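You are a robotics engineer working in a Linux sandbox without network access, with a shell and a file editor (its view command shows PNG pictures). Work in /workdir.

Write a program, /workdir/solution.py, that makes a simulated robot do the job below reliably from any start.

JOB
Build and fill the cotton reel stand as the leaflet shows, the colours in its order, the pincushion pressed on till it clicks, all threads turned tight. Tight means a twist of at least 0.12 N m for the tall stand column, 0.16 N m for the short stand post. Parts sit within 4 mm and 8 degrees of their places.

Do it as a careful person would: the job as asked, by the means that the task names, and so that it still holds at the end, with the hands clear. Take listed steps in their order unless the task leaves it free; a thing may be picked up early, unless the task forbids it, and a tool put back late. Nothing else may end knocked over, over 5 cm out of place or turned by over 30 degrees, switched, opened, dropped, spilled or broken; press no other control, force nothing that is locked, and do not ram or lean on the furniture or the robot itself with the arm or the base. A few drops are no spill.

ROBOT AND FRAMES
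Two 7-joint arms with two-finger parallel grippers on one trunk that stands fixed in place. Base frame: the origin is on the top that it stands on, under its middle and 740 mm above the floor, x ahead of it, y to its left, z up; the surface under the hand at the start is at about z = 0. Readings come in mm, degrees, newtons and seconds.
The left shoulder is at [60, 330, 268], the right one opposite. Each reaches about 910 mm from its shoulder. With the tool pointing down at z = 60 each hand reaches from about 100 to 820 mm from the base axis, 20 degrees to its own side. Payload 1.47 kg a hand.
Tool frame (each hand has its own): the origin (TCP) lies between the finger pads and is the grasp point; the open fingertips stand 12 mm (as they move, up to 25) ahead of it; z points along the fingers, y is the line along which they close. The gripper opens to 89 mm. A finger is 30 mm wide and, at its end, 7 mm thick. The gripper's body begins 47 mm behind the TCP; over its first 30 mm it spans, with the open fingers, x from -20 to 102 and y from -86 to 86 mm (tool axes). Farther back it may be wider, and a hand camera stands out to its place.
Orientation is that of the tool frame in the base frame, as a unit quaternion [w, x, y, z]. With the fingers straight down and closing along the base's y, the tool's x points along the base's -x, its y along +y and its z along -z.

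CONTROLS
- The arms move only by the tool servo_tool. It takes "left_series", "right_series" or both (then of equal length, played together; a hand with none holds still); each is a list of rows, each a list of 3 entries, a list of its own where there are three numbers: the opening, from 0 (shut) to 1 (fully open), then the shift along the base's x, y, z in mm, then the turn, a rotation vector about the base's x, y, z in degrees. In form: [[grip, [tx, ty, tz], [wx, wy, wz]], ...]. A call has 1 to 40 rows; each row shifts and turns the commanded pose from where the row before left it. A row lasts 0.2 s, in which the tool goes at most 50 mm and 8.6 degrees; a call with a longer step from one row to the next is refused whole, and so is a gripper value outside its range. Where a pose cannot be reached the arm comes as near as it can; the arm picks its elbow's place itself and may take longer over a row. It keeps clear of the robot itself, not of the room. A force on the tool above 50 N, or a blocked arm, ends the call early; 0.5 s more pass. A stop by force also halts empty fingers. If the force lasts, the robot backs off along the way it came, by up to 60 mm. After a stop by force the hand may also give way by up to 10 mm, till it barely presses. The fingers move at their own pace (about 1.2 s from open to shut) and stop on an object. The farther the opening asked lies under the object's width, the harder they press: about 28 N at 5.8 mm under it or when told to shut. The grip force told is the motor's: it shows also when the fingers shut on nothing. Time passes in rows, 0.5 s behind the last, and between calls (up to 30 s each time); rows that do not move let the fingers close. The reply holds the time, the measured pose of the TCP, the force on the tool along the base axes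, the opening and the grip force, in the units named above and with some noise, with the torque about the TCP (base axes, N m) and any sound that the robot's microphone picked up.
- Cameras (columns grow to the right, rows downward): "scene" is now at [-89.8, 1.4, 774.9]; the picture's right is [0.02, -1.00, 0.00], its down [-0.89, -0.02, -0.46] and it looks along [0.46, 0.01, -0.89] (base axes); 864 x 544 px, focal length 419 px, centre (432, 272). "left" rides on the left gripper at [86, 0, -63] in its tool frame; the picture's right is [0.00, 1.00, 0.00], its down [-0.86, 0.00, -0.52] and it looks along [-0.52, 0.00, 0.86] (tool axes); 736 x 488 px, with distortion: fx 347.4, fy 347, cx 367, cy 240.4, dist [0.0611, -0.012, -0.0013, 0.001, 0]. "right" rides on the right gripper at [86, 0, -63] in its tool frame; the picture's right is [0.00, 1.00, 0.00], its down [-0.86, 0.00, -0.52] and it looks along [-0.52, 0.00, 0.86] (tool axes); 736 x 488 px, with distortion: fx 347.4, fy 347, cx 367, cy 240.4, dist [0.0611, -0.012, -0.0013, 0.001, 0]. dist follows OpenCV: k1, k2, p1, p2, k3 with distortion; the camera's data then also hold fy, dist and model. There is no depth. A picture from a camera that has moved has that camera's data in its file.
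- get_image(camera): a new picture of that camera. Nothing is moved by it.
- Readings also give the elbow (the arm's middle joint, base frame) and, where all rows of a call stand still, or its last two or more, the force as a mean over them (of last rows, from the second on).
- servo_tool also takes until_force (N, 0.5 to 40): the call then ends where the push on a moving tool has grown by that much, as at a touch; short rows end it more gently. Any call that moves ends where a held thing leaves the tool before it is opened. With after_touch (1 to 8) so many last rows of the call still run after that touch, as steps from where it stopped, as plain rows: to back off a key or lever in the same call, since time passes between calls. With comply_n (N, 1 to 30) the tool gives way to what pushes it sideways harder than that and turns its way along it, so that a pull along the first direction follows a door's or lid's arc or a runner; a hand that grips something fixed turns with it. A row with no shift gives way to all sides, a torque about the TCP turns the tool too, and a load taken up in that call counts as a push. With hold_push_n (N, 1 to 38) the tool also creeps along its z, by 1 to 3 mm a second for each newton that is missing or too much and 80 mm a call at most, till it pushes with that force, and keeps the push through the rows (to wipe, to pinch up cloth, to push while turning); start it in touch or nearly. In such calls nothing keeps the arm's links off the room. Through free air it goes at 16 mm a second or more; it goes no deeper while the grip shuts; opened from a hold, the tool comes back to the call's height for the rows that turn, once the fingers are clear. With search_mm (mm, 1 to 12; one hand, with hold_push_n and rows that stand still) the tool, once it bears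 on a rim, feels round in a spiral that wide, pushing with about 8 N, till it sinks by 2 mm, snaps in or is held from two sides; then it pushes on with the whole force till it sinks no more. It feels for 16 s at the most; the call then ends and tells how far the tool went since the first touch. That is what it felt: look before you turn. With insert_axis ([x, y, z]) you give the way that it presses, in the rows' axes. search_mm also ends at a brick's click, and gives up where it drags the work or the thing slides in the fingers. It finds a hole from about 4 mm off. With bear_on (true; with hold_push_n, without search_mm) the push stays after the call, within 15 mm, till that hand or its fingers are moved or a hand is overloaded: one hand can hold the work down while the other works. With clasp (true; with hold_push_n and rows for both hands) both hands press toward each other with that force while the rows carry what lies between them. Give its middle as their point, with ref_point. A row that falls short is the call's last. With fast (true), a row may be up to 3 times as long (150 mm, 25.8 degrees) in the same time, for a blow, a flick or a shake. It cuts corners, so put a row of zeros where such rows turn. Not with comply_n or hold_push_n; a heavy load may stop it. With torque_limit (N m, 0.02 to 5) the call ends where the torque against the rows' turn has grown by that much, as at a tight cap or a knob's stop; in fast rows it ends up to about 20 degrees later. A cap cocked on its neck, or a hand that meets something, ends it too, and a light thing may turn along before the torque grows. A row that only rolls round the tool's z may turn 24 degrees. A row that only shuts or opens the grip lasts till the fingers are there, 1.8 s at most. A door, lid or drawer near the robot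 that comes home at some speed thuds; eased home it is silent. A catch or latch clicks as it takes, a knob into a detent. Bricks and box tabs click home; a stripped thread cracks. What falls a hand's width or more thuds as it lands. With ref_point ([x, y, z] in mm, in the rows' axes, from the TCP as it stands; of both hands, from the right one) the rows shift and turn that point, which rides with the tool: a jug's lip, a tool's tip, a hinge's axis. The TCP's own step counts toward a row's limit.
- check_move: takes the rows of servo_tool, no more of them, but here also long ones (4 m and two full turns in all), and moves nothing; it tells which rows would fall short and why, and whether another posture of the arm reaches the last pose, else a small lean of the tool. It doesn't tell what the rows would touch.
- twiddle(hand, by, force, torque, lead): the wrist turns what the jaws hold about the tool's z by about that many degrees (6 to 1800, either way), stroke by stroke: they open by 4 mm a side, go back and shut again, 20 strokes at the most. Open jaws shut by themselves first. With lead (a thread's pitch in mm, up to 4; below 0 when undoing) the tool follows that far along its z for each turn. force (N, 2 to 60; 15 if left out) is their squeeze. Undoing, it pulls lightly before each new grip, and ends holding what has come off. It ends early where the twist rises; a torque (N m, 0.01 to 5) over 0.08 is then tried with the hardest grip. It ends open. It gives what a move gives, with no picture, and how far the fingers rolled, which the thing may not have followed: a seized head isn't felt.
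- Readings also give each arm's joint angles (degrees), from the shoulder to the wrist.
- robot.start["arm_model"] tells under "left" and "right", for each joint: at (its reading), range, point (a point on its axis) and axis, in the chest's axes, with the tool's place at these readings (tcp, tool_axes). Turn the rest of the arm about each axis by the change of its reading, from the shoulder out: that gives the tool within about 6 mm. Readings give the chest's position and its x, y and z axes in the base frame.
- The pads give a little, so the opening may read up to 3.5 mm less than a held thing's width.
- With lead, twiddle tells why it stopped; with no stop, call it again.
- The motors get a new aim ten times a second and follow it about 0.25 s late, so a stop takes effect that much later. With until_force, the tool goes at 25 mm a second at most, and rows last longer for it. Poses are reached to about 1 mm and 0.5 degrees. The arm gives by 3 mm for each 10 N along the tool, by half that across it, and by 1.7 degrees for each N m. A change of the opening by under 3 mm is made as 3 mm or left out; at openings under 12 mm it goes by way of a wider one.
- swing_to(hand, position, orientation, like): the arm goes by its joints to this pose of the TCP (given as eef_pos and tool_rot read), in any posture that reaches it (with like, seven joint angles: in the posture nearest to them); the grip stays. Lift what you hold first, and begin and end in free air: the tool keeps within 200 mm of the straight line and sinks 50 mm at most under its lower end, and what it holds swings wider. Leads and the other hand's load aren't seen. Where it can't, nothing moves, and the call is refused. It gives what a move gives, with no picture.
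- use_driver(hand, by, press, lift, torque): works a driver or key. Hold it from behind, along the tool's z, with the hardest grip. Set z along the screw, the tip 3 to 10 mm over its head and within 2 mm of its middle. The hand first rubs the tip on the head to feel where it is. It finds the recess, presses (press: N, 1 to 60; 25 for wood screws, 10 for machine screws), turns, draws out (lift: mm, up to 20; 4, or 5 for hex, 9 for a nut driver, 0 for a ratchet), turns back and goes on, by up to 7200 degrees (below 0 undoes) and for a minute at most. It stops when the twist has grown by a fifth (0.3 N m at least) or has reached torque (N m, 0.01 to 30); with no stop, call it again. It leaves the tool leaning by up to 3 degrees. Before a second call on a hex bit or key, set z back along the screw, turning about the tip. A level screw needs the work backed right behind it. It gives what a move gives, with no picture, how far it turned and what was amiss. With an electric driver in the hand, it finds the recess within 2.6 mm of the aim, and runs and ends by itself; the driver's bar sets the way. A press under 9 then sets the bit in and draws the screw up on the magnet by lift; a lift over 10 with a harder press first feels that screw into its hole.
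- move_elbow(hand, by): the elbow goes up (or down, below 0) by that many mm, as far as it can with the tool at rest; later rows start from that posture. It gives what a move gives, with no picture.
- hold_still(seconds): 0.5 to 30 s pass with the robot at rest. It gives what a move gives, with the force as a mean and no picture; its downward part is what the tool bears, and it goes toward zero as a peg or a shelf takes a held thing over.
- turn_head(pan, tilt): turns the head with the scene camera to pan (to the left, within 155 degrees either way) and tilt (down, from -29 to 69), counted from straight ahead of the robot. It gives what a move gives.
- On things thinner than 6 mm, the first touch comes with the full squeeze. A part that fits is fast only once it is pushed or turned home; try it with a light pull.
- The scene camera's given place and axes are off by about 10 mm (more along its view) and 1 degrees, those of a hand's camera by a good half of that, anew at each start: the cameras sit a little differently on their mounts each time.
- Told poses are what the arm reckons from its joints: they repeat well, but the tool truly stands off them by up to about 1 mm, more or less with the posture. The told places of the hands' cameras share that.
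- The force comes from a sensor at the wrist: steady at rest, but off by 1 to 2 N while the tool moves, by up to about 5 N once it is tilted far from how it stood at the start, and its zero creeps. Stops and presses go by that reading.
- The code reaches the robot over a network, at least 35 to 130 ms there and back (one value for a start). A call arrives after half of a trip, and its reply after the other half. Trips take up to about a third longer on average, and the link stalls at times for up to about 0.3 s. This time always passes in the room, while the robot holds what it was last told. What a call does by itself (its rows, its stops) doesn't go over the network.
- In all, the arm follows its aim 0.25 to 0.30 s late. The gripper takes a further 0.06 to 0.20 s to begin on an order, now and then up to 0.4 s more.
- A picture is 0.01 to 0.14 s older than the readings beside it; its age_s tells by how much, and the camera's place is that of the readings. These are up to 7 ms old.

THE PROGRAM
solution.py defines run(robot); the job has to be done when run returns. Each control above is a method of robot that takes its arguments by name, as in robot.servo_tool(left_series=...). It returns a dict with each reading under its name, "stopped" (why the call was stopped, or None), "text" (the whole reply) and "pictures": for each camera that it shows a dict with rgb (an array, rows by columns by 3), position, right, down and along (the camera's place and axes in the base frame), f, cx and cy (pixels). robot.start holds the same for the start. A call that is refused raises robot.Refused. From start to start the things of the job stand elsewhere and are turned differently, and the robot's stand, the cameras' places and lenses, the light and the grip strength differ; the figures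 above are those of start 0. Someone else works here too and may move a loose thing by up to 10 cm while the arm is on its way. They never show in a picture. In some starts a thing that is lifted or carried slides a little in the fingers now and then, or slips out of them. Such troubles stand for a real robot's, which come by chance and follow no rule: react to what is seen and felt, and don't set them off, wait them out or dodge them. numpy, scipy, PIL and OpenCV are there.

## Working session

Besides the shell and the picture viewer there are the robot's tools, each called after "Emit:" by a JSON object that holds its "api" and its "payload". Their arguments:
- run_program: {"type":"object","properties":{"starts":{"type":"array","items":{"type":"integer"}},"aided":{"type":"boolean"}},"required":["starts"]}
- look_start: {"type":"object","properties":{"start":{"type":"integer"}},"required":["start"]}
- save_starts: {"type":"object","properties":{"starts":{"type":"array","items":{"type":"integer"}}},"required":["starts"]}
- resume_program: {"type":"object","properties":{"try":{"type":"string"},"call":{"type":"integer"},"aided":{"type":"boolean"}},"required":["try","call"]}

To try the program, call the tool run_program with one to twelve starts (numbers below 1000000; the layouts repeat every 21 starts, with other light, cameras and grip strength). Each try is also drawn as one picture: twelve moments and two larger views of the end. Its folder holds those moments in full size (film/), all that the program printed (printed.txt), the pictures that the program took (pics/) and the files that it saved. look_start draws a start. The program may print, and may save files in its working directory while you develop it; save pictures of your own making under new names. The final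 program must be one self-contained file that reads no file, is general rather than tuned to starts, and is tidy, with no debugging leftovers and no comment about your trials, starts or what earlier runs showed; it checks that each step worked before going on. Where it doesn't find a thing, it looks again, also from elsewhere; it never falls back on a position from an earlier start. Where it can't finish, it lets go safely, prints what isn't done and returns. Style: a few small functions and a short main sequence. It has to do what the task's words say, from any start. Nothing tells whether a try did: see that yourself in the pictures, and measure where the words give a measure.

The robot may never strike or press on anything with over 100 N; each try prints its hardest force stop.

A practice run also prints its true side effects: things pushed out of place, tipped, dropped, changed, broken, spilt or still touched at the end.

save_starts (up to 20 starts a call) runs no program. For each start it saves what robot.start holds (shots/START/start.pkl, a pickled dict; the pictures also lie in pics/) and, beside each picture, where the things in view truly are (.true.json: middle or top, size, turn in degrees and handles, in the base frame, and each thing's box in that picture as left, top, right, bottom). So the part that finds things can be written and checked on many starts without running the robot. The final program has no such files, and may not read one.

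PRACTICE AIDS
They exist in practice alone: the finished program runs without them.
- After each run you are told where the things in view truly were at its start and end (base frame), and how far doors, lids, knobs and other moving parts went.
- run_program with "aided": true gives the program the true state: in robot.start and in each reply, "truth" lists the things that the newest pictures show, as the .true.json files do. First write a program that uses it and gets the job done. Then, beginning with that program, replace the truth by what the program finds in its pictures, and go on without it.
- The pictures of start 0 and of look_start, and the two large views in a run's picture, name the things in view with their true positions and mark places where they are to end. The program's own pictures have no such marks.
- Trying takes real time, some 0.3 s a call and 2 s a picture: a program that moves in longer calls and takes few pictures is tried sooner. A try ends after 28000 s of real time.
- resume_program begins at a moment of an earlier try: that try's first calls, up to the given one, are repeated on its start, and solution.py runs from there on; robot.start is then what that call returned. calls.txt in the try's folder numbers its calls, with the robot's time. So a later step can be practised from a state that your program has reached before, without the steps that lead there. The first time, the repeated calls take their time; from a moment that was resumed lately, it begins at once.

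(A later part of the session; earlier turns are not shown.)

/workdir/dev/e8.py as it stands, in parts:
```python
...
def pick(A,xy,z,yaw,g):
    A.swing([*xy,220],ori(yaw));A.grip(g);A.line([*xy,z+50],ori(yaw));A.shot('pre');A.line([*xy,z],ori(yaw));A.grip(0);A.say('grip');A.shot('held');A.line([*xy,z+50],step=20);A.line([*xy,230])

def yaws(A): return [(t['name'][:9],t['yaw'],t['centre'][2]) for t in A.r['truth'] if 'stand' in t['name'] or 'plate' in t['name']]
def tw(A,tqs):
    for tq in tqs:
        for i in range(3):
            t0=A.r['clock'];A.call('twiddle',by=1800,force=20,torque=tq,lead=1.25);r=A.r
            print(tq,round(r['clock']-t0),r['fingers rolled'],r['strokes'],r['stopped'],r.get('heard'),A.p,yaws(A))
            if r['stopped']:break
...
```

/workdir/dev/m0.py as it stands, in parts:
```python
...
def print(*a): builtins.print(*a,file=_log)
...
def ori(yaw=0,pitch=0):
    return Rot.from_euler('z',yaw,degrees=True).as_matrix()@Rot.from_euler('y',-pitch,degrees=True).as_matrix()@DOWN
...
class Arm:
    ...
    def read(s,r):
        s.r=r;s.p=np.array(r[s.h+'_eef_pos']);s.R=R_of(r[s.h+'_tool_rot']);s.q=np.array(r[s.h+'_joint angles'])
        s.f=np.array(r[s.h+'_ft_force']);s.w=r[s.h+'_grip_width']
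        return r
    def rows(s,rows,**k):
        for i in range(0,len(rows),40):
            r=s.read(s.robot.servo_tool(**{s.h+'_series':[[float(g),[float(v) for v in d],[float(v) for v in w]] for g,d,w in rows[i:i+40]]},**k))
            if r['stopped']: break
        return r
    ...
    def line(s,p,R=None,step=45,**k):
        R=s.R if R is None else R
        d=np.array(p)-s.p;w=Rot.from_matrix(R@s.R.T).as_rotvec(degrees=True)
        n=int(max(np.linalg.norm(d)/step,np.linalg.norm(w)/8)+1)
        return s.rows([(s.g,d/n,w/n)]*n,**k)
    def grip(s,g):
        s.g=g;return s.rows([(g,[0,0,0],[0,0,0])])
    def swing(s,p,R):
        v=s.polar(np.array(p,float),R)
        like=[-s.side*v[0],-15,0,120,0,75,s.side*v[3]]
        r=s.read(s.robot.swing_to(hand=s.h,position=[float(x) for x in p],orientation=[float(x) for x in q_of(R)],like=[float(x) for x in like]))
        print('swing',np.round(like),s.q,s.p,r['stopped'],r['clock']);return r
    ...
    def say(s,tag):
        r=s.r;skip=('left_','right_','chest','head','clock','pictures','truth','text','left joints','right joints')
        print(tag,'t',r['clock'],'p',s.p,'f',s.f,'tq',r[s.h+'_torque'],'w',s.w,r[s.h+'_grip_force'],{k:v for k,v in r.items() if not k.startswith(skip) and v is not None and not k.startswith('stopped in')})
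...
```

```bash
cd /workdir; grep twiddle runs/012_start0/calls.txt | head -3;  python3 - <<'EOF'
s=open('/workdir/dev/e8.py').read()
s=s[:s.index('def run')]+'''
def curve(A,n,step):
    A.grip(0);print('start',yaws(A),A.r['right_torque'],A.w,A.r['right_grip_force'])
    out=[]
    for i in range(n):
        A.rows([(0,Z,[0,0,-step])]+[(0,Z,Z)]*2);out.append((A.r['right_torque'][2],[int(y[1]) for y in yaws(A)[1:]]))
    print(out)
    A.grip(.42);print('released',yaws(A))
def run(robot):
    L=Arm(robot,'left');A=Arm(robot,'right');c=np.array([271.3,-17.2])
    curve(A,20,1.5)
    tw(A,[.3]);curve(A,8,1.5)
    A.g=.45;A.line(A.p+[0,0,150])
    pick(A,(442,27),35,-176+90,.45)
    A.swing([*c,260],ori(-92.7));A.line([*c,185],ori(-92.7));A.line([*c,130],step=4,until_force=4);A.say('touch')
    if A.p[2]>142: A.rows([(0,Z,Z)]*3,hold_push_n=5,search_mm=3);A.say('search')
    A.grip(.42);A.line(A.p+[0,0,100])
    pick(A,(208,-171),52,-120,.45)
    A.swing([*c,290],ori(-120));A.line([*c,205],ori(-120));robot.get_image(camera='scene');A.line([*c,170],step=4,until_force=4);A.say('touch')
    if A.p[2]>191: A.rows([(0,Z,Z)]*3,hold_push_n=5,search_mm=3);A.say('search')
    A.grip(.42);A.line(A.p+[0,0,-4]);A.grip(0)
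    for k in range(8):
        A.rows([(0,[0,0,-1.25*20/360],[0,0,-20])]*12,torque_limit=.07);print(k,A.r['clock'],A.r['stopped'],A.q[6],A.p,A.f,A.r['right_torque'],yaws(A))
        st=A.r['stopped'];A.grip(.42);A.rows([(.42,Z,[0,0,20])]*(12 if not st else 3));print('  back',A.q[6],yaws(A))
        if st: break
        A.grip(0)
    curve(A,20,1.5)
    tw(A,[.3]);curve(A,8,1.5)
'''
open('/workdir/dev/e9.py','w').write(s)
EOF
cat dev/m0.py dev/e9.py > solution.py
```

```text
16 82.6 s twiddle
17 129.9 s twiddle
18 142.5 s twiddle
```

Emit:
{"api": "resume_program", "payload": {"try": "012_start0", "call": 17, "aided": true}}

```text
start 0: the program ran to its end; ended at 341 s after 125 calls; force stops 0; side effects: none; picture: runs/013_start0/film.png
truly, at the start (base frame, mm): iron stand foot middle [271.0, -18.0, 16.0], turned -93.0 degrees; brass reel pin middle [352.0, 223.0, 37.0], turned 98.0 degrees; brass reel pin middle [357.0, 189.0, 37.0], turned 98.0 degrees; brass reel pin middle [362.0, 155.0, 37.0], turned 98.0 degrees; brass reel pin middle [367.0, 122.0, 37.0], turned 98.0 degrees; large cotton reel middle [145.0, 212.0, 21.0], turned 39.0 degrees; large cotton reel middle [267.0, 172.0, 21.0], turned -70.0 degrees; large cotton reel middle [103.0, -1.0, 21.0], turned -119.0 degrees; large cotton reel middle [372.0, 347.0, 21.0], turned -65.0 degrees; upper tier plate middle [442.0, 27.0, 21.0], turned -176.0 degrees; small cotton reel middle [349.0, -197.0, 14.0], turned 56.0 degrees; small cotton reel middle [151.0, -146.0, 14.0], turned -157.0 degrees; small cotton reel middle [305.0, -219.0, 14.0], turned 96.0 degrees; small cotton reel middle [295.0, -144.0, 14.0], turned 44.0 degrees; tall stand column middle [474.0, -240.0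, 61.0], turned -83.0 degrees; short stand post middle [208.0, -171.0, 31.0], turned -61.0 degrees
truly, at the end (base frame, mm): iron stand foot middle [271.0, -18.0, 16.0], turned -93.0 degrees; brass reel pin middle [352.0, 223.0, 37.0], turned 98.0 degrees; brass reel pin middle [357.0, 189.0, 37.0], turned 98.0 degrees; brass reel pin middle [362.0, 155.0, 37.0], turned 98.0 degrees; brass reel pin middle [367.0, 122.0, 37.0], turned 98.0 degrees; large cotton reel middle [145.0, 212.0, 21.0], turned 39.0 degrees; large cotton reel middle [267.0, 172.0, 21.0], turned -70.0 degrees; large cotton reel middle [103.0, -1.0, 21.0], turned -119.0 degrees; large cotton reel middle [372.0, 347.0, 21.0], turned -65.0 degrees; upper tier plate middle [271.0, -18.0, 126.0], turned 173.0 degrees; small cotton reel middle [349.0, -197.0, 14.0], turned 56.0 degrees; small cotton reel middle [151.0, -146.0, 14.0], turned -157.0 degrees; small cotton reel middle [305.0, -219.0, 14.0], turned 96.0 degrees; small cotton reel middle [295.0, -144.0, 14.0], turned 44.0 degrees; tall stand column middle [271.0, -18.0, 81.0], turned 92.0 degrees; short stand post middle [271.0, -18.0, 162.0], turned -83.0 degrees
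```

```bash
cd /workdir; cat $(ls -d runs/*|tail -1)/log.txt | sed 's/the twist at the wrist rose to the torque asked for/TQ/; s/{.*//; s/(.iron stan., //; s/\.0//g' | cut -c1-900 | tr -s ' ' | grep -v '^swing\|^right \[\|^left \['
```

```text
start [-93, 16), ('upper tie', -176, 21), ('tall stan', 106, 81), ('short sta', -61, 31)] [-02, -0.13, 0] 26.1 27.9
[(0.15, [-176, 105, -61]), (0.15, [-176, 104, -61]), (0.14, [-176, 102, -61]), (0.16, [-176, 101, -61]), (0.21, [-176, 100, -61]), (0.2, [-176, 98, -61]), (0.23, [-176, 97, -61]), (0.19, [-176, 95, -61]), (0.16, [-176, 94, -61]), (0.21, [-176, 92, -61]), (0.28, [-176, 92, -61]), (0.25, [-176, 92, -61]), (0.23, [-176, 92, -61]), (0.2, [-176, 92, -61]), (0.2, [-176, 92, -61]), (0.18, [-176, 92, -61]), (0.19, [-176, 92, -61]), (0.24, [-176, 92, -61]), (0.2, [-176, 92, -61]), (0.32, [-176, 92, -61])]
released [-93, 16), ('upper tie', -176, 21), ('tall stan', 92, 81), ('short sta', -61, 31)]
0.3 12 1 2 TQ None [270.8 -16.8 106.2] [-93, 16), ('upper tie', -176, 21), ('tall stan', 94, 81), ('short sta', -61, 31)]
start [-93, 16), ('upper tie', -176, 21), ('tall stan', 94, 81), ('short sta', -61, 31)] [03, -0.15, -03] 25.5 27.6
[(0.22, [-176, 93, -61]), (0.35, [-176, 92, -61]), (0.31, [-176, 92, -61]), (0.3, [-176, 92, -61]), (0.29, [-176, 92, -61]), (0.27, [-176, 92, -61]), (0.24, [-176, 92, -61]), (0.24, [-176, 92, -61])]
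released [-93, 16), ('upper tie', -176, 21), ('tall stan', 92, 81), ('short sta', -61, 31)]
grip t 192.2 p [441.4 26.5 34.7] f [-0.8 -0.3 0.4] tq [04, -0.17, 01] w 26.7 28.1 
touch t 199.7 p [271.6 -17.5 162.7] f [-0.5 0.3 -1.1] tq [-03, -08, 01] w 26.7 27.6 
search t 208.4 p [271.5 -18.5 139.6] f [-1. 1. 0.6] tq [05, -0.1, 0] w 26.7 28 
grip t 217.6 p [ 208.7 -170.7 52.3] f [-0.7 0.1 -0.2] tq [01, -0.12, 0] w 24.9 28.3 
touch t 224.7 p [271.3 -17.1 188.5] f [-0.8 -0.7 0.2] tq [05, -09, 01] w 24.9 27.8 
0 233.2 None 175.5 [270.8 -17.5 184.4] [-6. -1.7 4.9] [02, -0.11, -02] [-93, 16), ('upper tie', 177, 126), ('tall stan', 92, 81), ('short sta', 73, 166)]
 back -34.9 [-93, 16), ('upper tie', 177, 126), ('tall stan', 92, 81), ('short sta', 73, 166)]
1 242.9 None 175.8 [270.2 -17.3 182.2] [-4.1 -2. 2.4] [09, 0.12, 03] [-93, 16), ('upper tie', 177, 126), ('tall stan', 92, 81), ('short sta', -168, 165)]
 back -34.9 [-93, 16), ('upper tie', 177, 126), ('tall stan', 92, 81), ('short sta', -168, 165)]
2 251.8 None 175.8 [270.6 -17.3 181. ] [-5.1 -4. 2.5] [06, -09, 03] [-93, 16), ('upper tie', 177, 126), ('tall stan', 92, 81), ('short sta', -49, 164)]
 back -34.3 [-93, 16), ('upper tie', 177, 126), ('tall stan', 92, 81), ('short sta', -49, 164)]
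3 260.9 None 175.7 [270.4 -17.7 179.5] [-4.2 -2.1 1.8] [09, 0.1, 03] [-93, 16), ('upper tie', 177, 126), ('tall stan', 92, 81), ('short sta', 71, 163)]
 back -34.1 [-93, 16), ('upper tie', 177, 126), ('tall stan', 92, 81), ('short sta', 71, 163)]
4 269.8 None 175.7 [270.8 -17.3 178.5] [-3.9 -1.6 1.7] [02, 0.1, 03] [-93, 16), ('upper tie', 177, 126), ('tall stan', 92, 81), ('short sta', -170, 162)]
 back -34.9 [-93, 16), ('upper tie', 177, 126), ('tall stan', 92, 81), ('short sta', -170, 162)]
5 279.4 None 175.5 [270.3 -17.4 177.3] [-3.2 -2. 1.7] [0.14, -07, 06] [-93, 16), ('upper tie', 177, 126), ('tall stan', 92, 81), ('short sta', -50, 162)]
 back -34.4 [-93, 16), ('upper tie', 177, 126), ('tall stan', 92, 81), ('short sta', -50, 162)]
6 286.5 stopped in row 3 (right hand): the torque grew by the amount asked; the commanded pose is now the measured one -24.9 [271.7 -16.7 177. ] [-0.3 0.8 -0.1] [05, -04, -08] [-93, 16), ('upper tie', -178, 126), ('tall stan', 97, 81), ('short sta', -59, 162)]
 back -79.7 [-93, 16), ('upper tie', -178, 126), ('tall stan', 97, 81), ('short sta', -59, 162)]
start [-93, 16), ('upper tie', -178, 126), ('tall stan', 97, 81), ('short sta', -59, 162)] [05, -06, 03] 24.9 28.2
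[(09, [-178, 97, -60]), (09, [-178, 97, -62]), (0.12, [-178, 97, -63]), (0.13, [-178, 97, -65]), (0.16, [-179, 97, -66]), (0.14, [180, 95, -68]), (0.13, [178, 94, -69]), (0.15, [177, 93, -71]), (0.16, [176, 92, -72]), (0.15, [176, 92, -74]), (0.17, [175, 92, -75]), (0.2, [175, 92, -76]), (0.18, [175, 92, -77]), (0.18, [175, 92, -77]), (0.19, [175, 92, -77]), (0.18, [175, 92, -78]), (0.18, [174, 92, -78]), (0.15, [174, 92, -78]), (0.15, [174, 92, -78]), (0.13, [174, 92, -79])]
released [-93, 16), ('upper tie', 174, 126), ('tall stan', 92, 81), ('short sta', -79, 162)]
0.3 13 1 2 TQ None [271.2 -16.5 176.5] [-93, 16), ('upper tie', 174, 126), ('tall stan', 92, 81), ('short sta', -80, 162)]
start [-93, 16), ('upper tie', 174, 126), ('tall stan', 92, 81), ('short sta', -80, 162)] [02, -07, -03] 24.4 28
[(0.26, [174, 92, -81]), (0.26, [174, 92, -81]), (0.25, [174, 92, -82]), (0.24, [173, 92, -82]), (0.22, [173, 92, -82]), (0.22, [173, 92, -83]), (0.21, [173, 92, -83]), (0.19, [173, 92, -83])]
released [-93, 16), ('upper tie', 173, 126), ('tall stan', 92, 81), ('short sta', -83, 162)]
```

```bash
cd /workdir; ls; ls dev runs shots; cat util.py; cat dev/m0.py
```

```text
dev
pics
runs
shots
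solution.py
start0
tmp
util.py
dev:
cal0.py
cal1.py
e1.py
e2.py
e3.py
e4.py
e5.py
e6.py
e7.py
e8.py
e9.py
m0.py
prof.py
t.py

runs:
002_start1
003_start0
004_start0
005_start0
006_start0
007_start0
008_start0
009_start0
010_start0
011_start0
012_start0
013_start0

shots:
0
1
10
11
12
13
14
15
16
17
18
19
2
3
4
5
6
7
8
9
import numpy as np, cv2, pickle, json
def proj(p,X):
    X=np.asarray(X,float); R=np.array([p['right'],p['down'],p['along']])
    c=(X-p['position'])@R.T; x=c[...,0]/c[...,2]; y=c[...,1]/c[...,2]
    k1,k2,p1,p2,k3=p.get('dist',np.zeros(5)); r2=x*x+y*y; k=1+k1*r2+k2*r2*r2
    xd=x*k+2*p1*x*y+p2*(r2+2*x*x); yd=y*k+p1*(r2+2*y*y)+2*p2*x*y
    return np.stack([p['f']*xd+p['cx'],p.get('fy',p['f'])*yd+p['cy']],-1)
import glob
def load(pat):
    return [dict(pickle.load(open(f,'rb')),file=f) for f in sorted(glob.glob(pat))]
def grid(ims,n,name,scale=1):
    h=max(i.shape[0] for i in ims);w=max(i.shape[1] for i in ims)
    ims=[np.pad(i,((0,h-i.shape[0]),(0,w-i.shape[1]),(0,0))) for i in ims]
    while len(ims)%n: ims.append(np.zeros_like(ims[0]))
    im=np.vstack([np.hstack(ims[k:k+n]) for k in range(0,len(ims),n)])
    if scale!=1: im=cv2.resize(im,None,fx=scale,fy=scale,interpolation=cv2.INTER_AREA if scale<1 else cv2.INTER_CUBIC)
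    cv2.imwrite(name,im[...,::-1])
def plane(p,o,u,v,ur,vr,res):
    U,V=np.meshgrid(np.arange(*ur,res),np.arange(vr[1],vr[0],-res))
    X=np.array(o)+U[...,None]*np.array(u)+V[...,None]*np.array(v)
    m=proj(p,X).astype(np.float32)
    return cv2.remap(p['rgb'],m[...,0],m[...,1],cv2.INTER_CUBIC)
def rulers(im,ur,vr,res,step=10):
    im=im.copy();o=im.copy()
    for u in range(int(np.ceil(ur[0]/step))*step,int(ur[1]),step):
        x=int(round((u-ur[0])/res));cv2.line(o,(x,0),(x,im.shape[0]),(0,255,255),1)
    for v in range(int(np.ceil(vr[0]/step))*step,int(vr[1]),step):
        y=int(round((vr[1]-v)/res));cv2.line(o,(0,y),(im.shape[1],y),(0,255,255),1)
    im=cv2.addWeighted(im,.7,o,.3,0)
    for u in range(int(np.ceil(ur[0]/step))*step,int(ur[1]),step):
        cv2.putText(im,str(u),(int((u-ur[0])/res)+1,10),0,.33,(255,255,0),1)
    for v in range(int(np.ceil(vr[0]/step))*step,int(vr[1]),step):
        cv2.putText(im,str(v),(1,int((vr[1]-v)/res)-1),0,.33,(255,255,0),1)
    return im
import numpy as np, pickle, time
np.set_printoptions(suppress=True,linewidth=200)
_log=open("log.txt","w",buffering=1)
import builtins
def print(*a): builtins.print(*a,file=_log)
from scipy.spatial.transform import Rotation as Rot
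def R_of(q): return Rot.from_quat([q[1],q[2],q[3],q[0]]).as_matrix()
def q_of(R):
    x,y,z,w=Rot.from_matrix(R).as_quat(); return [w,x,y,z]
DOWN=np.diag([-1.,1,-1])
def ori(yaw=0,pitch=0):
    return Rot.from_euler('z',yaw,degrees=True).as_matrix()@Rot.from_euler('y',-pitch,degrees=True).as_matrix()@DOWN
wrap=lambda a:(a+180)%360-180
CAM=np.array([86,0,-63.]); ALONG=np.array([-.5174,0,.8557])
class Arm:
    def __init__(s,robot,h):
        s.robot=robot;s.h=h;s.side=1 if h=='left' else -1
        s.base=np.array([60,330*s.side]);s.g=1.0;s.read(robot.start);s.n=0
    def read(s,r):
        s.r=r;s.p=np.array(r[s.h+'_eef_pos']);s.R=R_of(r[s.h+'_tool_rot']);s.q=np.array(r[s.h+'_joint angles'])
        s.f=np.array(r[s.h+'_ft_force']);s.w=r[s.h+'_grip_width']
        return r
    def rows(s,rows,**k):
        for i in range(0,len(rows),40):
            r=s.read(s.robot.servo_tool(**{s.h+'_series':[[float(g),[float(v) for v in d],[float(v) for v in w]] for g,d,w in rows[i:i+40]]},**k))
            if r['stopped']: break
        return r
    def polar(s,p,R):
        d=p[:2]-s.base;az=np.degrees(np.arctan2(d[1],d[0]))
        yaw=np.degrees(np.arctan2(-R[0,1],R[1,1]))
        pitch=np.degrees(np.arctan2((ori(yaw).T@R)[2,0],(ori(yaw).T@R)[0,0]))
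        return np.array([az,np.hypot(*d),p[2],wrap(yaw-az-180),pitch])
    def cart(s,v):
        a=np.radians(v[0]);return np.array([*(s.base+v[1]*np.array([np.cos(a),np.sin(a)])),v[2]]),ori(v[3]+v[0]+180,v[4])
    def go(s,p,R):
        a=s.polar(s.p,s.R);b=s.polar(np.array(p,float),R)
        for n in range(1,200):
            P=[(s.p,s.R)]+[s.cart(a+(b-a)*k/n) for k in range(1,n+1)]
            rows=[(s.g,v[0]-u[0],Rot.from_matrix(v[1]@u[1].T).as_rotvec(degrees=True)) for u,v in zip(P,P[1:])]
            if all(np.linalg.norm(d)<45 and np.linalg.norm(w)<8.3 for _,d,w in rows):break
        r=s.rows(rows); 
        print(s.h,np.round(p,1),'err',np.round(s.p-p,1),np.round(Rot.from_matrix(s.R@R.T).as_rotvec(degrees=True),1),s.q,b[3].round())
        return r
    def line(s,p,R=None,step=45,**k):
        R=s.R if R is None else R
        d=np.array(p)-s.p;w=Rot.from_matrix(R@s.R.T).as_rotvec(degrees=True)
        n=int(max(np.linalg.norm(d)/step,np.linalg.norm(w)/8)+1)
        return s.rows([(s.g,d/n,w/n)]*n,**k)
    def grip(s,g):
        s.g=g;return s.rows([(g,[0,0,0],[0,0,0])])
    def swing(s,p,R):
        v=s.polar(np.array(p,float),R)
        like=[-s.side*v[0],-15,0,120,0,75,s.side*v[3]]
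        r=s.read(s.robot.swing_to(hand=s.h,position=[float(x) for x in p],orientation=[float(x) for x in q_of(R)],like=[float(x) for x in like]))
        print('swing',np.round(like),s.q,s.p,r['stopped'],r['clock']);return r
    def shot(s,name):
        r=s.robot.get_image(camera=s.h);s.n+=1
        pic=dict(r['pictures'][s.h]);pic.update(p=s.p,R=s.R,q=s.q,w=s.w,truth=r.get('truth'),hand=s.h)
        pickle.dump(pic,open(f'{name}_{s.h[0]}{s.n:03d}.pkl','wb'));return pic
    def view(s,target,yaw,pitch,dist):
        R=ori(yaw,pitch);c=np.array(target)-dist*R@ALONG
        return c-R@CAM,R
    def say(s,tag):
        r=s.r;skip=('left_','right_','chest','head','clock','pictures','truth','text','left joints','right joints')
        print(tag,'t',r['clock'],'p',s.p,'f',s.f,'tq',r[s.h+'_torque'],'w',s.w,r[s.h+'_grip_force'],{k:v for k,v in r.items() if not k.startswith(skip) and v is not None and not k.startswith('stopped in')})
    def to(s,p,R=None):
        s.line(p,R)
    def settle(s,p,R):
        for i in range(3):
            s.line(p,R)
            e=s.p-p
            print('  err',e.round(2),Rot.from_matrix(s.R@R.T).as_rotvec(degrees=True).round(2))
            if np.abs(e).max()<.3:break
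    def call(s,name,**k):
        return s.read(getattr(s.robot,name)(hand=s.h,**k))
```

```bash
cd /workdir; cat dev/cal0.py; cat dev/cal1.py; ls shots/0 shots/0/pics; cat shots/0/pics/*left*.true.json | head -c 3000
```

```text
import sys; sys.path.insert(0,'/workdir')
from util import *
from scipy.optimize import least_squares
from scipy.spatial.transform import Rotation as Rot
from scipy import ndimage as ndi
np.set_printoptions(suppress=True,linewidth=200,precision=2)
def cam(p,c,mode):
    R=np.array([p['right'],p['down'],p['along']]).T
    pos=p['position'] if mode==0 else p['p']+p['R']@[86,0,-63]
    q=dict(p);R2=R@Rot.from_rotvec(c[3:6],degrees=True).as_matrix()
    q['position']=pos+R@c[:3];q['right'],q['down'],q['along']=R2.T
    if len(c)>6:
        q['f']=p['f']*(1+c[6]/100);q['fy']=p['fy']*(1+c[6]/100)
    if len(c)>7:
        q['cx']=p['cx']+c[7];q['cy']=p['cy']+c[8]
    return q
def holes(f):
    a=np.radians(f[2]+45+90*np.arange(4));return np.stack([f[0]+f[4]*np.cos(a),f[1]+f[4]*np.sin(a),0*a+f[3]],1)
def ring(p,X):
    res=.2;ur=(-22,22)
    im=plane(p,X,[1,0,0],[0,1,0],ur,ur,res).astype(np.float32)
    y=np.clip(np.log((im[...,0]+8)/(im[...,2]+8)),-.1,.8)
    g=np.hypot(*np.mgrid[-45:46,-45:46])*res
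    k=((g>4)&(g<6.6)).astype(np.float32);k=cv2.GaussianBlur(k,(0,0),1.5)
    s=cv2.matchTemplate(y,k,cv2.TM_CCOEFF_NORMED);i,j=np.unravel_index(s.argmax(),s.shape)
    if s.max()<.6 or min(i,j)<1 or max(i,j)>=len(s)-1: return None
    di=.5*(s[i-1,j]-s[i+1,j])/(s[i-1,j]-2*s[i,j]+s[i+1,j]);dj=.5*(s[i,j-1]-s[i,j+1])/(s[i,j-1]-2*s[i,j]+s[i,j+1])
    return proj(p,X+[ur[0]+(j+dj+45)*res,ur[1]-(i+di+45)*res,0])
if __name__=='__main__':
  out={}
  for h in 'rl':
    P=load(f'runs/005_start0/foot_{h}*');f0=np.array([271,-18,-93,16,62.])
    obs=[(p,k,ring(p,X)) for p in P for k,X in enumerate(holes(f0))];obs=[o for o in obs if o[2] is not None]
    for mode in (0,1):
      for n in (6,7,9):
        fun=lambda v:np.concatenate([proj(cam(p,v[5:],mode),holes(v[:5])[k])-u for p,k,u in obs])
        r=least_squares(fun,np.r_[f0,np.zeros(n)],loss='soft_l1',f_scale=.5)
        print(h,mode,len(obs),r.x,'rms',np.sqrt(np.mean(r.fun**2)).round(3))
        if n==6: out[h,mode]=r.x[5:]
  pickle.dump(out,open('tmp/cal0.pkl','wb'))
from cal0 import *
C=pickle.load(open('tmp/cal0.pkl','rb'));out={}
for h in 'rl':
    P=load(f'runs/005_start0/foot_{h}*');f0=np.array([271,-18,-93,20,64.])
    obs=[(p,k,ring(cam(p,C[h,0],0),X)) for p in P for k,X in enumerate(holes(f0))];obs=[o for o in obs if o[2] is not None]
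    for mode in (0,1):
      for n in (6,7,9):
        fun=lambda v:np.concatenate([proj(cam(p,v[5:],mode),holes(v[:5])[k])-u for p,k,u in obs])
        r=least_squares(fun,np.r_[f0,np.zeros(n)],loss='soft_l1',f_scale=.5)
        print(h,mode,len(obs),r.x,'rms',np.sqrt(np.mean(r.fun**2)).round(3))
        if n==6: out[h,mode]=r.x[5:]
pickle.dump(out,open('tmp/cal1.pkl','wb'))
ims=[]
for name,t,ur,vr in [('col',[474,-240],(-30,30),(-10,130)),('post',[208,-171],(-30,30),(-10,70)),('cush',[405,-300],(-50,50),(-10,70)),('sreel',[151,-146],(-30,30),(-10,70)),('lreel',[372,347],(-30,30),(-10,70)),('plate',[442,27],(-55,55),(-10,70))]:
    p=load(f'runs/005_start0/{name}_*')[-1];p=cam(p,out[p['hand'][0],0],0)
    d=np.array([*t,0])-p['position'];u=np.array([d[1],-d[0],0]);u/=np.linalg.norm(u)
    ims.append(rulers(plane(p,[*t,0],u,[0,0,1],ur,vr,.2),ur,vr,.2))
grid([ims[0],np.vstack([np.hstack(ims[1:2]+ims[3:5]),np.pad(ims[2],((0,0),(0,400),(0,0)))])],2,'tmp/a.png')
a=cv2.imread('tmp/a.png');cv2.imwrite('tmp/a.png',np.hstack([a[:,:300],a[:,900:]]))
shots/0:
pics
start.pkl

shots/0/pics:
000_left.json
000_left.png
000_left.true.json
000_right.json
000_right.png
000_right.true.json
000_scene.json
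000_scene.png
000_scene.true.json
{"time_s": 0.0, "things": [{"name": "iron stand foot", "centre": [271.0, -18.0, 16.0], "size": [174.0, 174.0, 32.0], "yaw": -93.0, "tilt": 0, "foot_top_z": [0.0, 32.0], "box": [72, -17, 233, 22]}, {"name": "brass reel pin", "centre": [352.0, 223.0, 37.0], "size": [7.0, 7.0, 64.0], "yaw": 98.0, "tilt": 0, "foot_top_z": [5.0, 69.0], "box": [477, 2, 509, 18]}, {"name": "brass reel pin", "centre": [357.0, 189.0, 37.0], "size": [7.0, 7.0, 64.0], "yaw": 98.0, "tilt": 0, "foot_top_z": [5.0, 69.0], "box": [429, 13, 452, 27]}, {"name": "brass reel pin", "centre": [362.0, 155.0, 37.0], "size": [7.0, 7.0, 64.0], "yaw": 98.0, "tilt": 0, "foot_top_z": [5.0, 69.0], "box": [383, 23, 397, 36]}, {"name": "brass reel pin", "centre": [367.0, 122.0, 37.0], "size": [7.0, 7.0, 64.0], "yaw": 98.0, "tilt": 0, "foot_top_z": [5.0, 69.0], "box": [334, 31, 349, 45]}, {"name": "large cotton reel", "centre": [145.0, 212.0, 21.0], "size": [32.0, 32.0, 42.0], "yaw": 39.0, "tilt": 0, "foot_top_z": [0.0, 42.0]}, {"name": "large cotton reel", "centre": [267.0, 172.0, 21.0], "size": [32.0, 32.0, 42.0], "yaw": -70.0, "tilt": 0, "foot_top_z": [0.0, 42.0]}, {"name": "large cotton reel", "centre": [103.0, -1.0, 21.0], "size": [32.0, 32.0, 42.0], "yaw": -119.0, "tilt": 0, "foot_top_z": [0.0, 42.0]}, {"name": "large cotton reel", "centre": [372.0, 347.0, 21.0], "size": [32.0, 32.0, 42.0], "yaw": -65.0, "tilt": 0, "foot_top_z": [0.0, 42.0], "box": [609, 9, 699, 66]}, {"name": "upper tier plate", "centre": [442.0, 27.0, 21.0], "size": [92.0, 90.0, 42.0], "yaw": -176.0, "tilt": 0, "foot_top_z": [0.0, 42.0], "box": [190, 75, 297, 182]}, {"name": "small cotton reel", "centre": [349.0, -197.0, 14.0], "size": [23.0, 23.0, 28.0], "yaw": 56.0, "tilt": 0, "foot_top_z": [0.0, 28.0]}, {"name":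 "small cotton reel", "centre": [151.0, -146.0, 14.0], "size": [23.0, 23.0, 28.0], "yaw": -157.0, "tilt": 0, "foot_top_z": [0.0, 28.0]}, {"name": "small cotton reel", "centre": [305.0, -219.0, 14.0], "size": [23.0, 23.0, 28.0], "yaw": 96.0, "tilt": 0, "foot_top_z": [0.0, 28.0]}, {"name": "small cotton reel", "centre": [295.0, -144.0, 14.0], "size": [23.0, 23.0, 28.0], "yaw": 44.0, "tilt": 0, "foot_top_z": [0.0, 28.0]}, {"name": "tall stand column", "centre": [474.0, -240.0, 61.0], "size": [36.0, 34.0, 122.0], "yaw": -83.0, "tilt": 0, "foot_top_z": [0.0, 122.0], "box": [-21, 156, -12, 181]}, {"name": "short stand post", "centre": [208.0, -171.0, 31.0], "size": [25.0, 25.0, 61.0], "yaw": -61.0, "tilt": 0, "foot_top_z": [0.0, 61.0]}]}
```

```bash
cd /workdir; cat dev/e5.py; echo -------; cat dev/e6.py; ls runs/005_start0 | head -80; ls start0/pics
```

```text
Z=[0,0,0]
def truth(A,key):
    A.shot('t');T=A.robot.get_image(camera='scene')['truth']
    print([(t['centre'],t['yaw'],t['tilt']) for t in T if key in t['name']])
def side(A,B,name,z):
    s=-A.side
    A.swing([330,20*-s,260],ori(90*s));A.shot('held'+name)
    B.swing([330,200*s,260],ori(-90*s));B.go([330,110*s,255-z],ori(-90*s,59));B.shot('side'+name);B.go([330,100*s,190-z],ori(-90*s,85));B.shot('side'+name)
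    B.go([330,300*s,260],ori(-90*s));
def put(A,h,zpre,zend,yaw,f=4):
    A.swing([*h,zpre+90],ori(yaw));A.line([*h,zpre],ori(yaw));A.shot('over')
    A.line([*h,zend-4],step=4,until_force=f);A.say('touch')
    if A.p[2]>zend+2:
        A.rows([(0,Z,Z)]*3,hold_push_n=5,search_mm=3);A.say('search')
def pick(A,xy,z,yaw,g):
    A.swing([*xy,220],ori(yaw));A.grip(g);A.line([*xy,z+50],ori(yaw));A.shot('pre');A.line([*xy,z],ori(yaw));A.grip(0);A.say('grip');A.shot('held');A.line([*xy,z+50],step=20);A.line([*xy,230])

def run(robot):
    L=Arm(robot,'left');A=Arm(robot,'right');L.g=.42
    c=np.array([271.3,-17.2])
    pick(A,(208,-171),52,-120,.45);side(A,L,'post',20);L.swing([170,736,300],ori(255))
    A.swing([*c,290],ori(-120));A.line([*c,205],ori(-120));A.shot('over');A.line([*c,170],step=4,until_force=4);A.say('touch')
    if A.p[2]>189: A.rows([(0,Z,Z)]*3,hold_push_n=5,search_mm=3);A.say('search')
    for i in range(4):
        A.call('twiddle',by=1800,force=20,torque=.19,lead=1.25);A.say('tw')
        if A.r['stopped']:break
    A.g=.45;A.line(A.p+[0,0,60]);truth(A,'p');A.line(A.p+[0,0,60])
    yaw=[t for t in robot.get_image(camera='right')['truth'] if 'plate' in t['name']][0]['yaw']
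    a=(yaw+45)%90-90;h=c+31.7*np.array([np.cos(np.radians(a)),np.sin(np.radians(a))]);print(a,h)
    pick(A,(349,-197),34,180,.45);side(A,L,'sreel',20);L.swing([170,736,300],ori(255))
    put(A,h,196,147,a+180);A.shot('on');A.grip(.38);A.line(A.p+[0,0,150]);truth(A,'small')
    cu=[t for t in robot.get_image(camera='right')['truth'] if 'cush' in t['name']]
    A.swing([400,-310,150],ori(-90));cu=[t for t in robot.get_image(camera='right')['truth'] if 'cush' in t['name']];print(cu)
    pick(A,cu[0]['centre'][:2],28,-90,.7);side(A,L,'cush',15);L.swing([170,736,300],ori(255))
    A.swing([*c,300],ori(-120));A.line([*c,235],ori(-120));A.shot('over');A.line([*c,200],step=4,until_force=4);A.say('touch')
    for f in (8,14,20,26):
        A.line(A.p+[0,0,-15],step=2,until_force=f);A.say('press %d'%f);print(A.r['text'].split('head pan')[-1])
    A.shot('on');A.grip(.7);A.line(A.p+[0,0,80]);truth(A,'')
-------
Z=[0,0,0]
def truth(A,key):
    A.shot('t');T=A.robot.get_image(camera='scene')['truth']
    print([(t['centre'],t['yaw'],t['tilt']) for t in T if key in t['name']])
def side(A,B,name,z):
    s=-A.side
    A.swing([330,20*-s,260],ori(90*s));A.shot('held'+name)
    B.swing([330,200*s,260],ori(-90*s));B.go([330,110*s,255-z],ori(-90*s,59));B.shot('side'+name);B.go([330,100*s,190-z],ori(-90*s,85));B.shot('side'+name)
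    B.go([330,300*s,260],ori(-90*s));
def put(A,h,zpre,zend,yaw,f=4):
    A.swing([*h,zpre+90],ori(yaw));A.line([*h,zpre],ori(yaw));A.shot('over')
    A.line([*h,zend-4],step=4,until_force=f);A.say('touch')
    if A.p[2]>zend+2:
        A.rows([(0,Z,Z)]*3,hold_push_n=5,search_mm=3);A.say('search')
def pick(A,xy,z,yaw,g):
    A.swing([*xy,220],ori(yaw));A.grip(g);A.line([*xy,z+50],ori(yaw));A.shot('pre');A.line([*xy,z],ori(yaw));A.grip(0);A.say('grip');A.shot('held');A.line([*xy,z+50],step=20);A.line([*xy,230])

def run(robot):
    L=Arm(robot,'left');A=Arm(robot,'right');L.g=.42
    c=np.array([271.3,-17.2])
    cu=[{'centre':[404.3,-311.5]}];A.g=.38
    pick(A,cu[0]['centre'][:2],28,-90,.7);side(A,L,'cush',15);L.swing([170,736,300],ori(255))
    A.swing([*c,300],ori(-120));A.line([*c,235],ori(-120));A.shot('over');A.line([*c,200],step=4,until_force=4);A.say('touch')
    for f in (8,14,20,26):
        A.line(A.p+[0,0,-15],step=2,until_force=f);A.say('press %d'%f);print(A.r['text'].split('head pan')[-1])
    A.shot('on');A.grip(.7);A.line(A.p+[0,0,80]);truth(A,'')
calls.txt
col_r013.pkl
col_r014.pkl
col_r015.pkl
cush_r016.pkl
cush_r017.pkl
cush_r018.pkl
film
film.png
foot_l001.pkl
foot_l002.pkl
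foot_l003.pkl
foot_l004.pkl
foot_l005.pkl
foot_l006.pkl
foot_l007.pkl
foot_l008.pkl
foot_l009.pkl
foot_l010.pkl
foot_l011.pkl
foot_r001.pkl
foot_r002.pkl
foot_r003.pkl
foot_r004.pkl
foot_r005.pkl
foot_r006.pkl
foot_r007.pkl
foot_r008.pkl
foot_r009.pkl
foot_r010.pkl
foot_r011.pkl
foot_r012.pkl
gripA_r028.pkl
gripA_r029.pkl
gripA_r030.pkl
gripA_r031.pkl
gripA_r032.pkl
gripA_r033.pkl
gripB_r034.pkl
gripB_r035.pkl
lreel_l012.pkl
lreel_l013.pkl
lreel_l014.pkl
pics
pins_l015.pkl
pins_l016.pkl
pins_l017.pkl
plate_r025.pkl
plate_r026.pkl
plate_r027.pkl
post_r019.pkl
post_r020.pkl
post_r021.pkl
printed.txt
solution.py
sreel_r022.pkl
sreel_r023.pkl
sreel_r024.pkl
000_left.json
000_left.png
000_right.json
000_right.png
000_scene.json
000_scene.png
```

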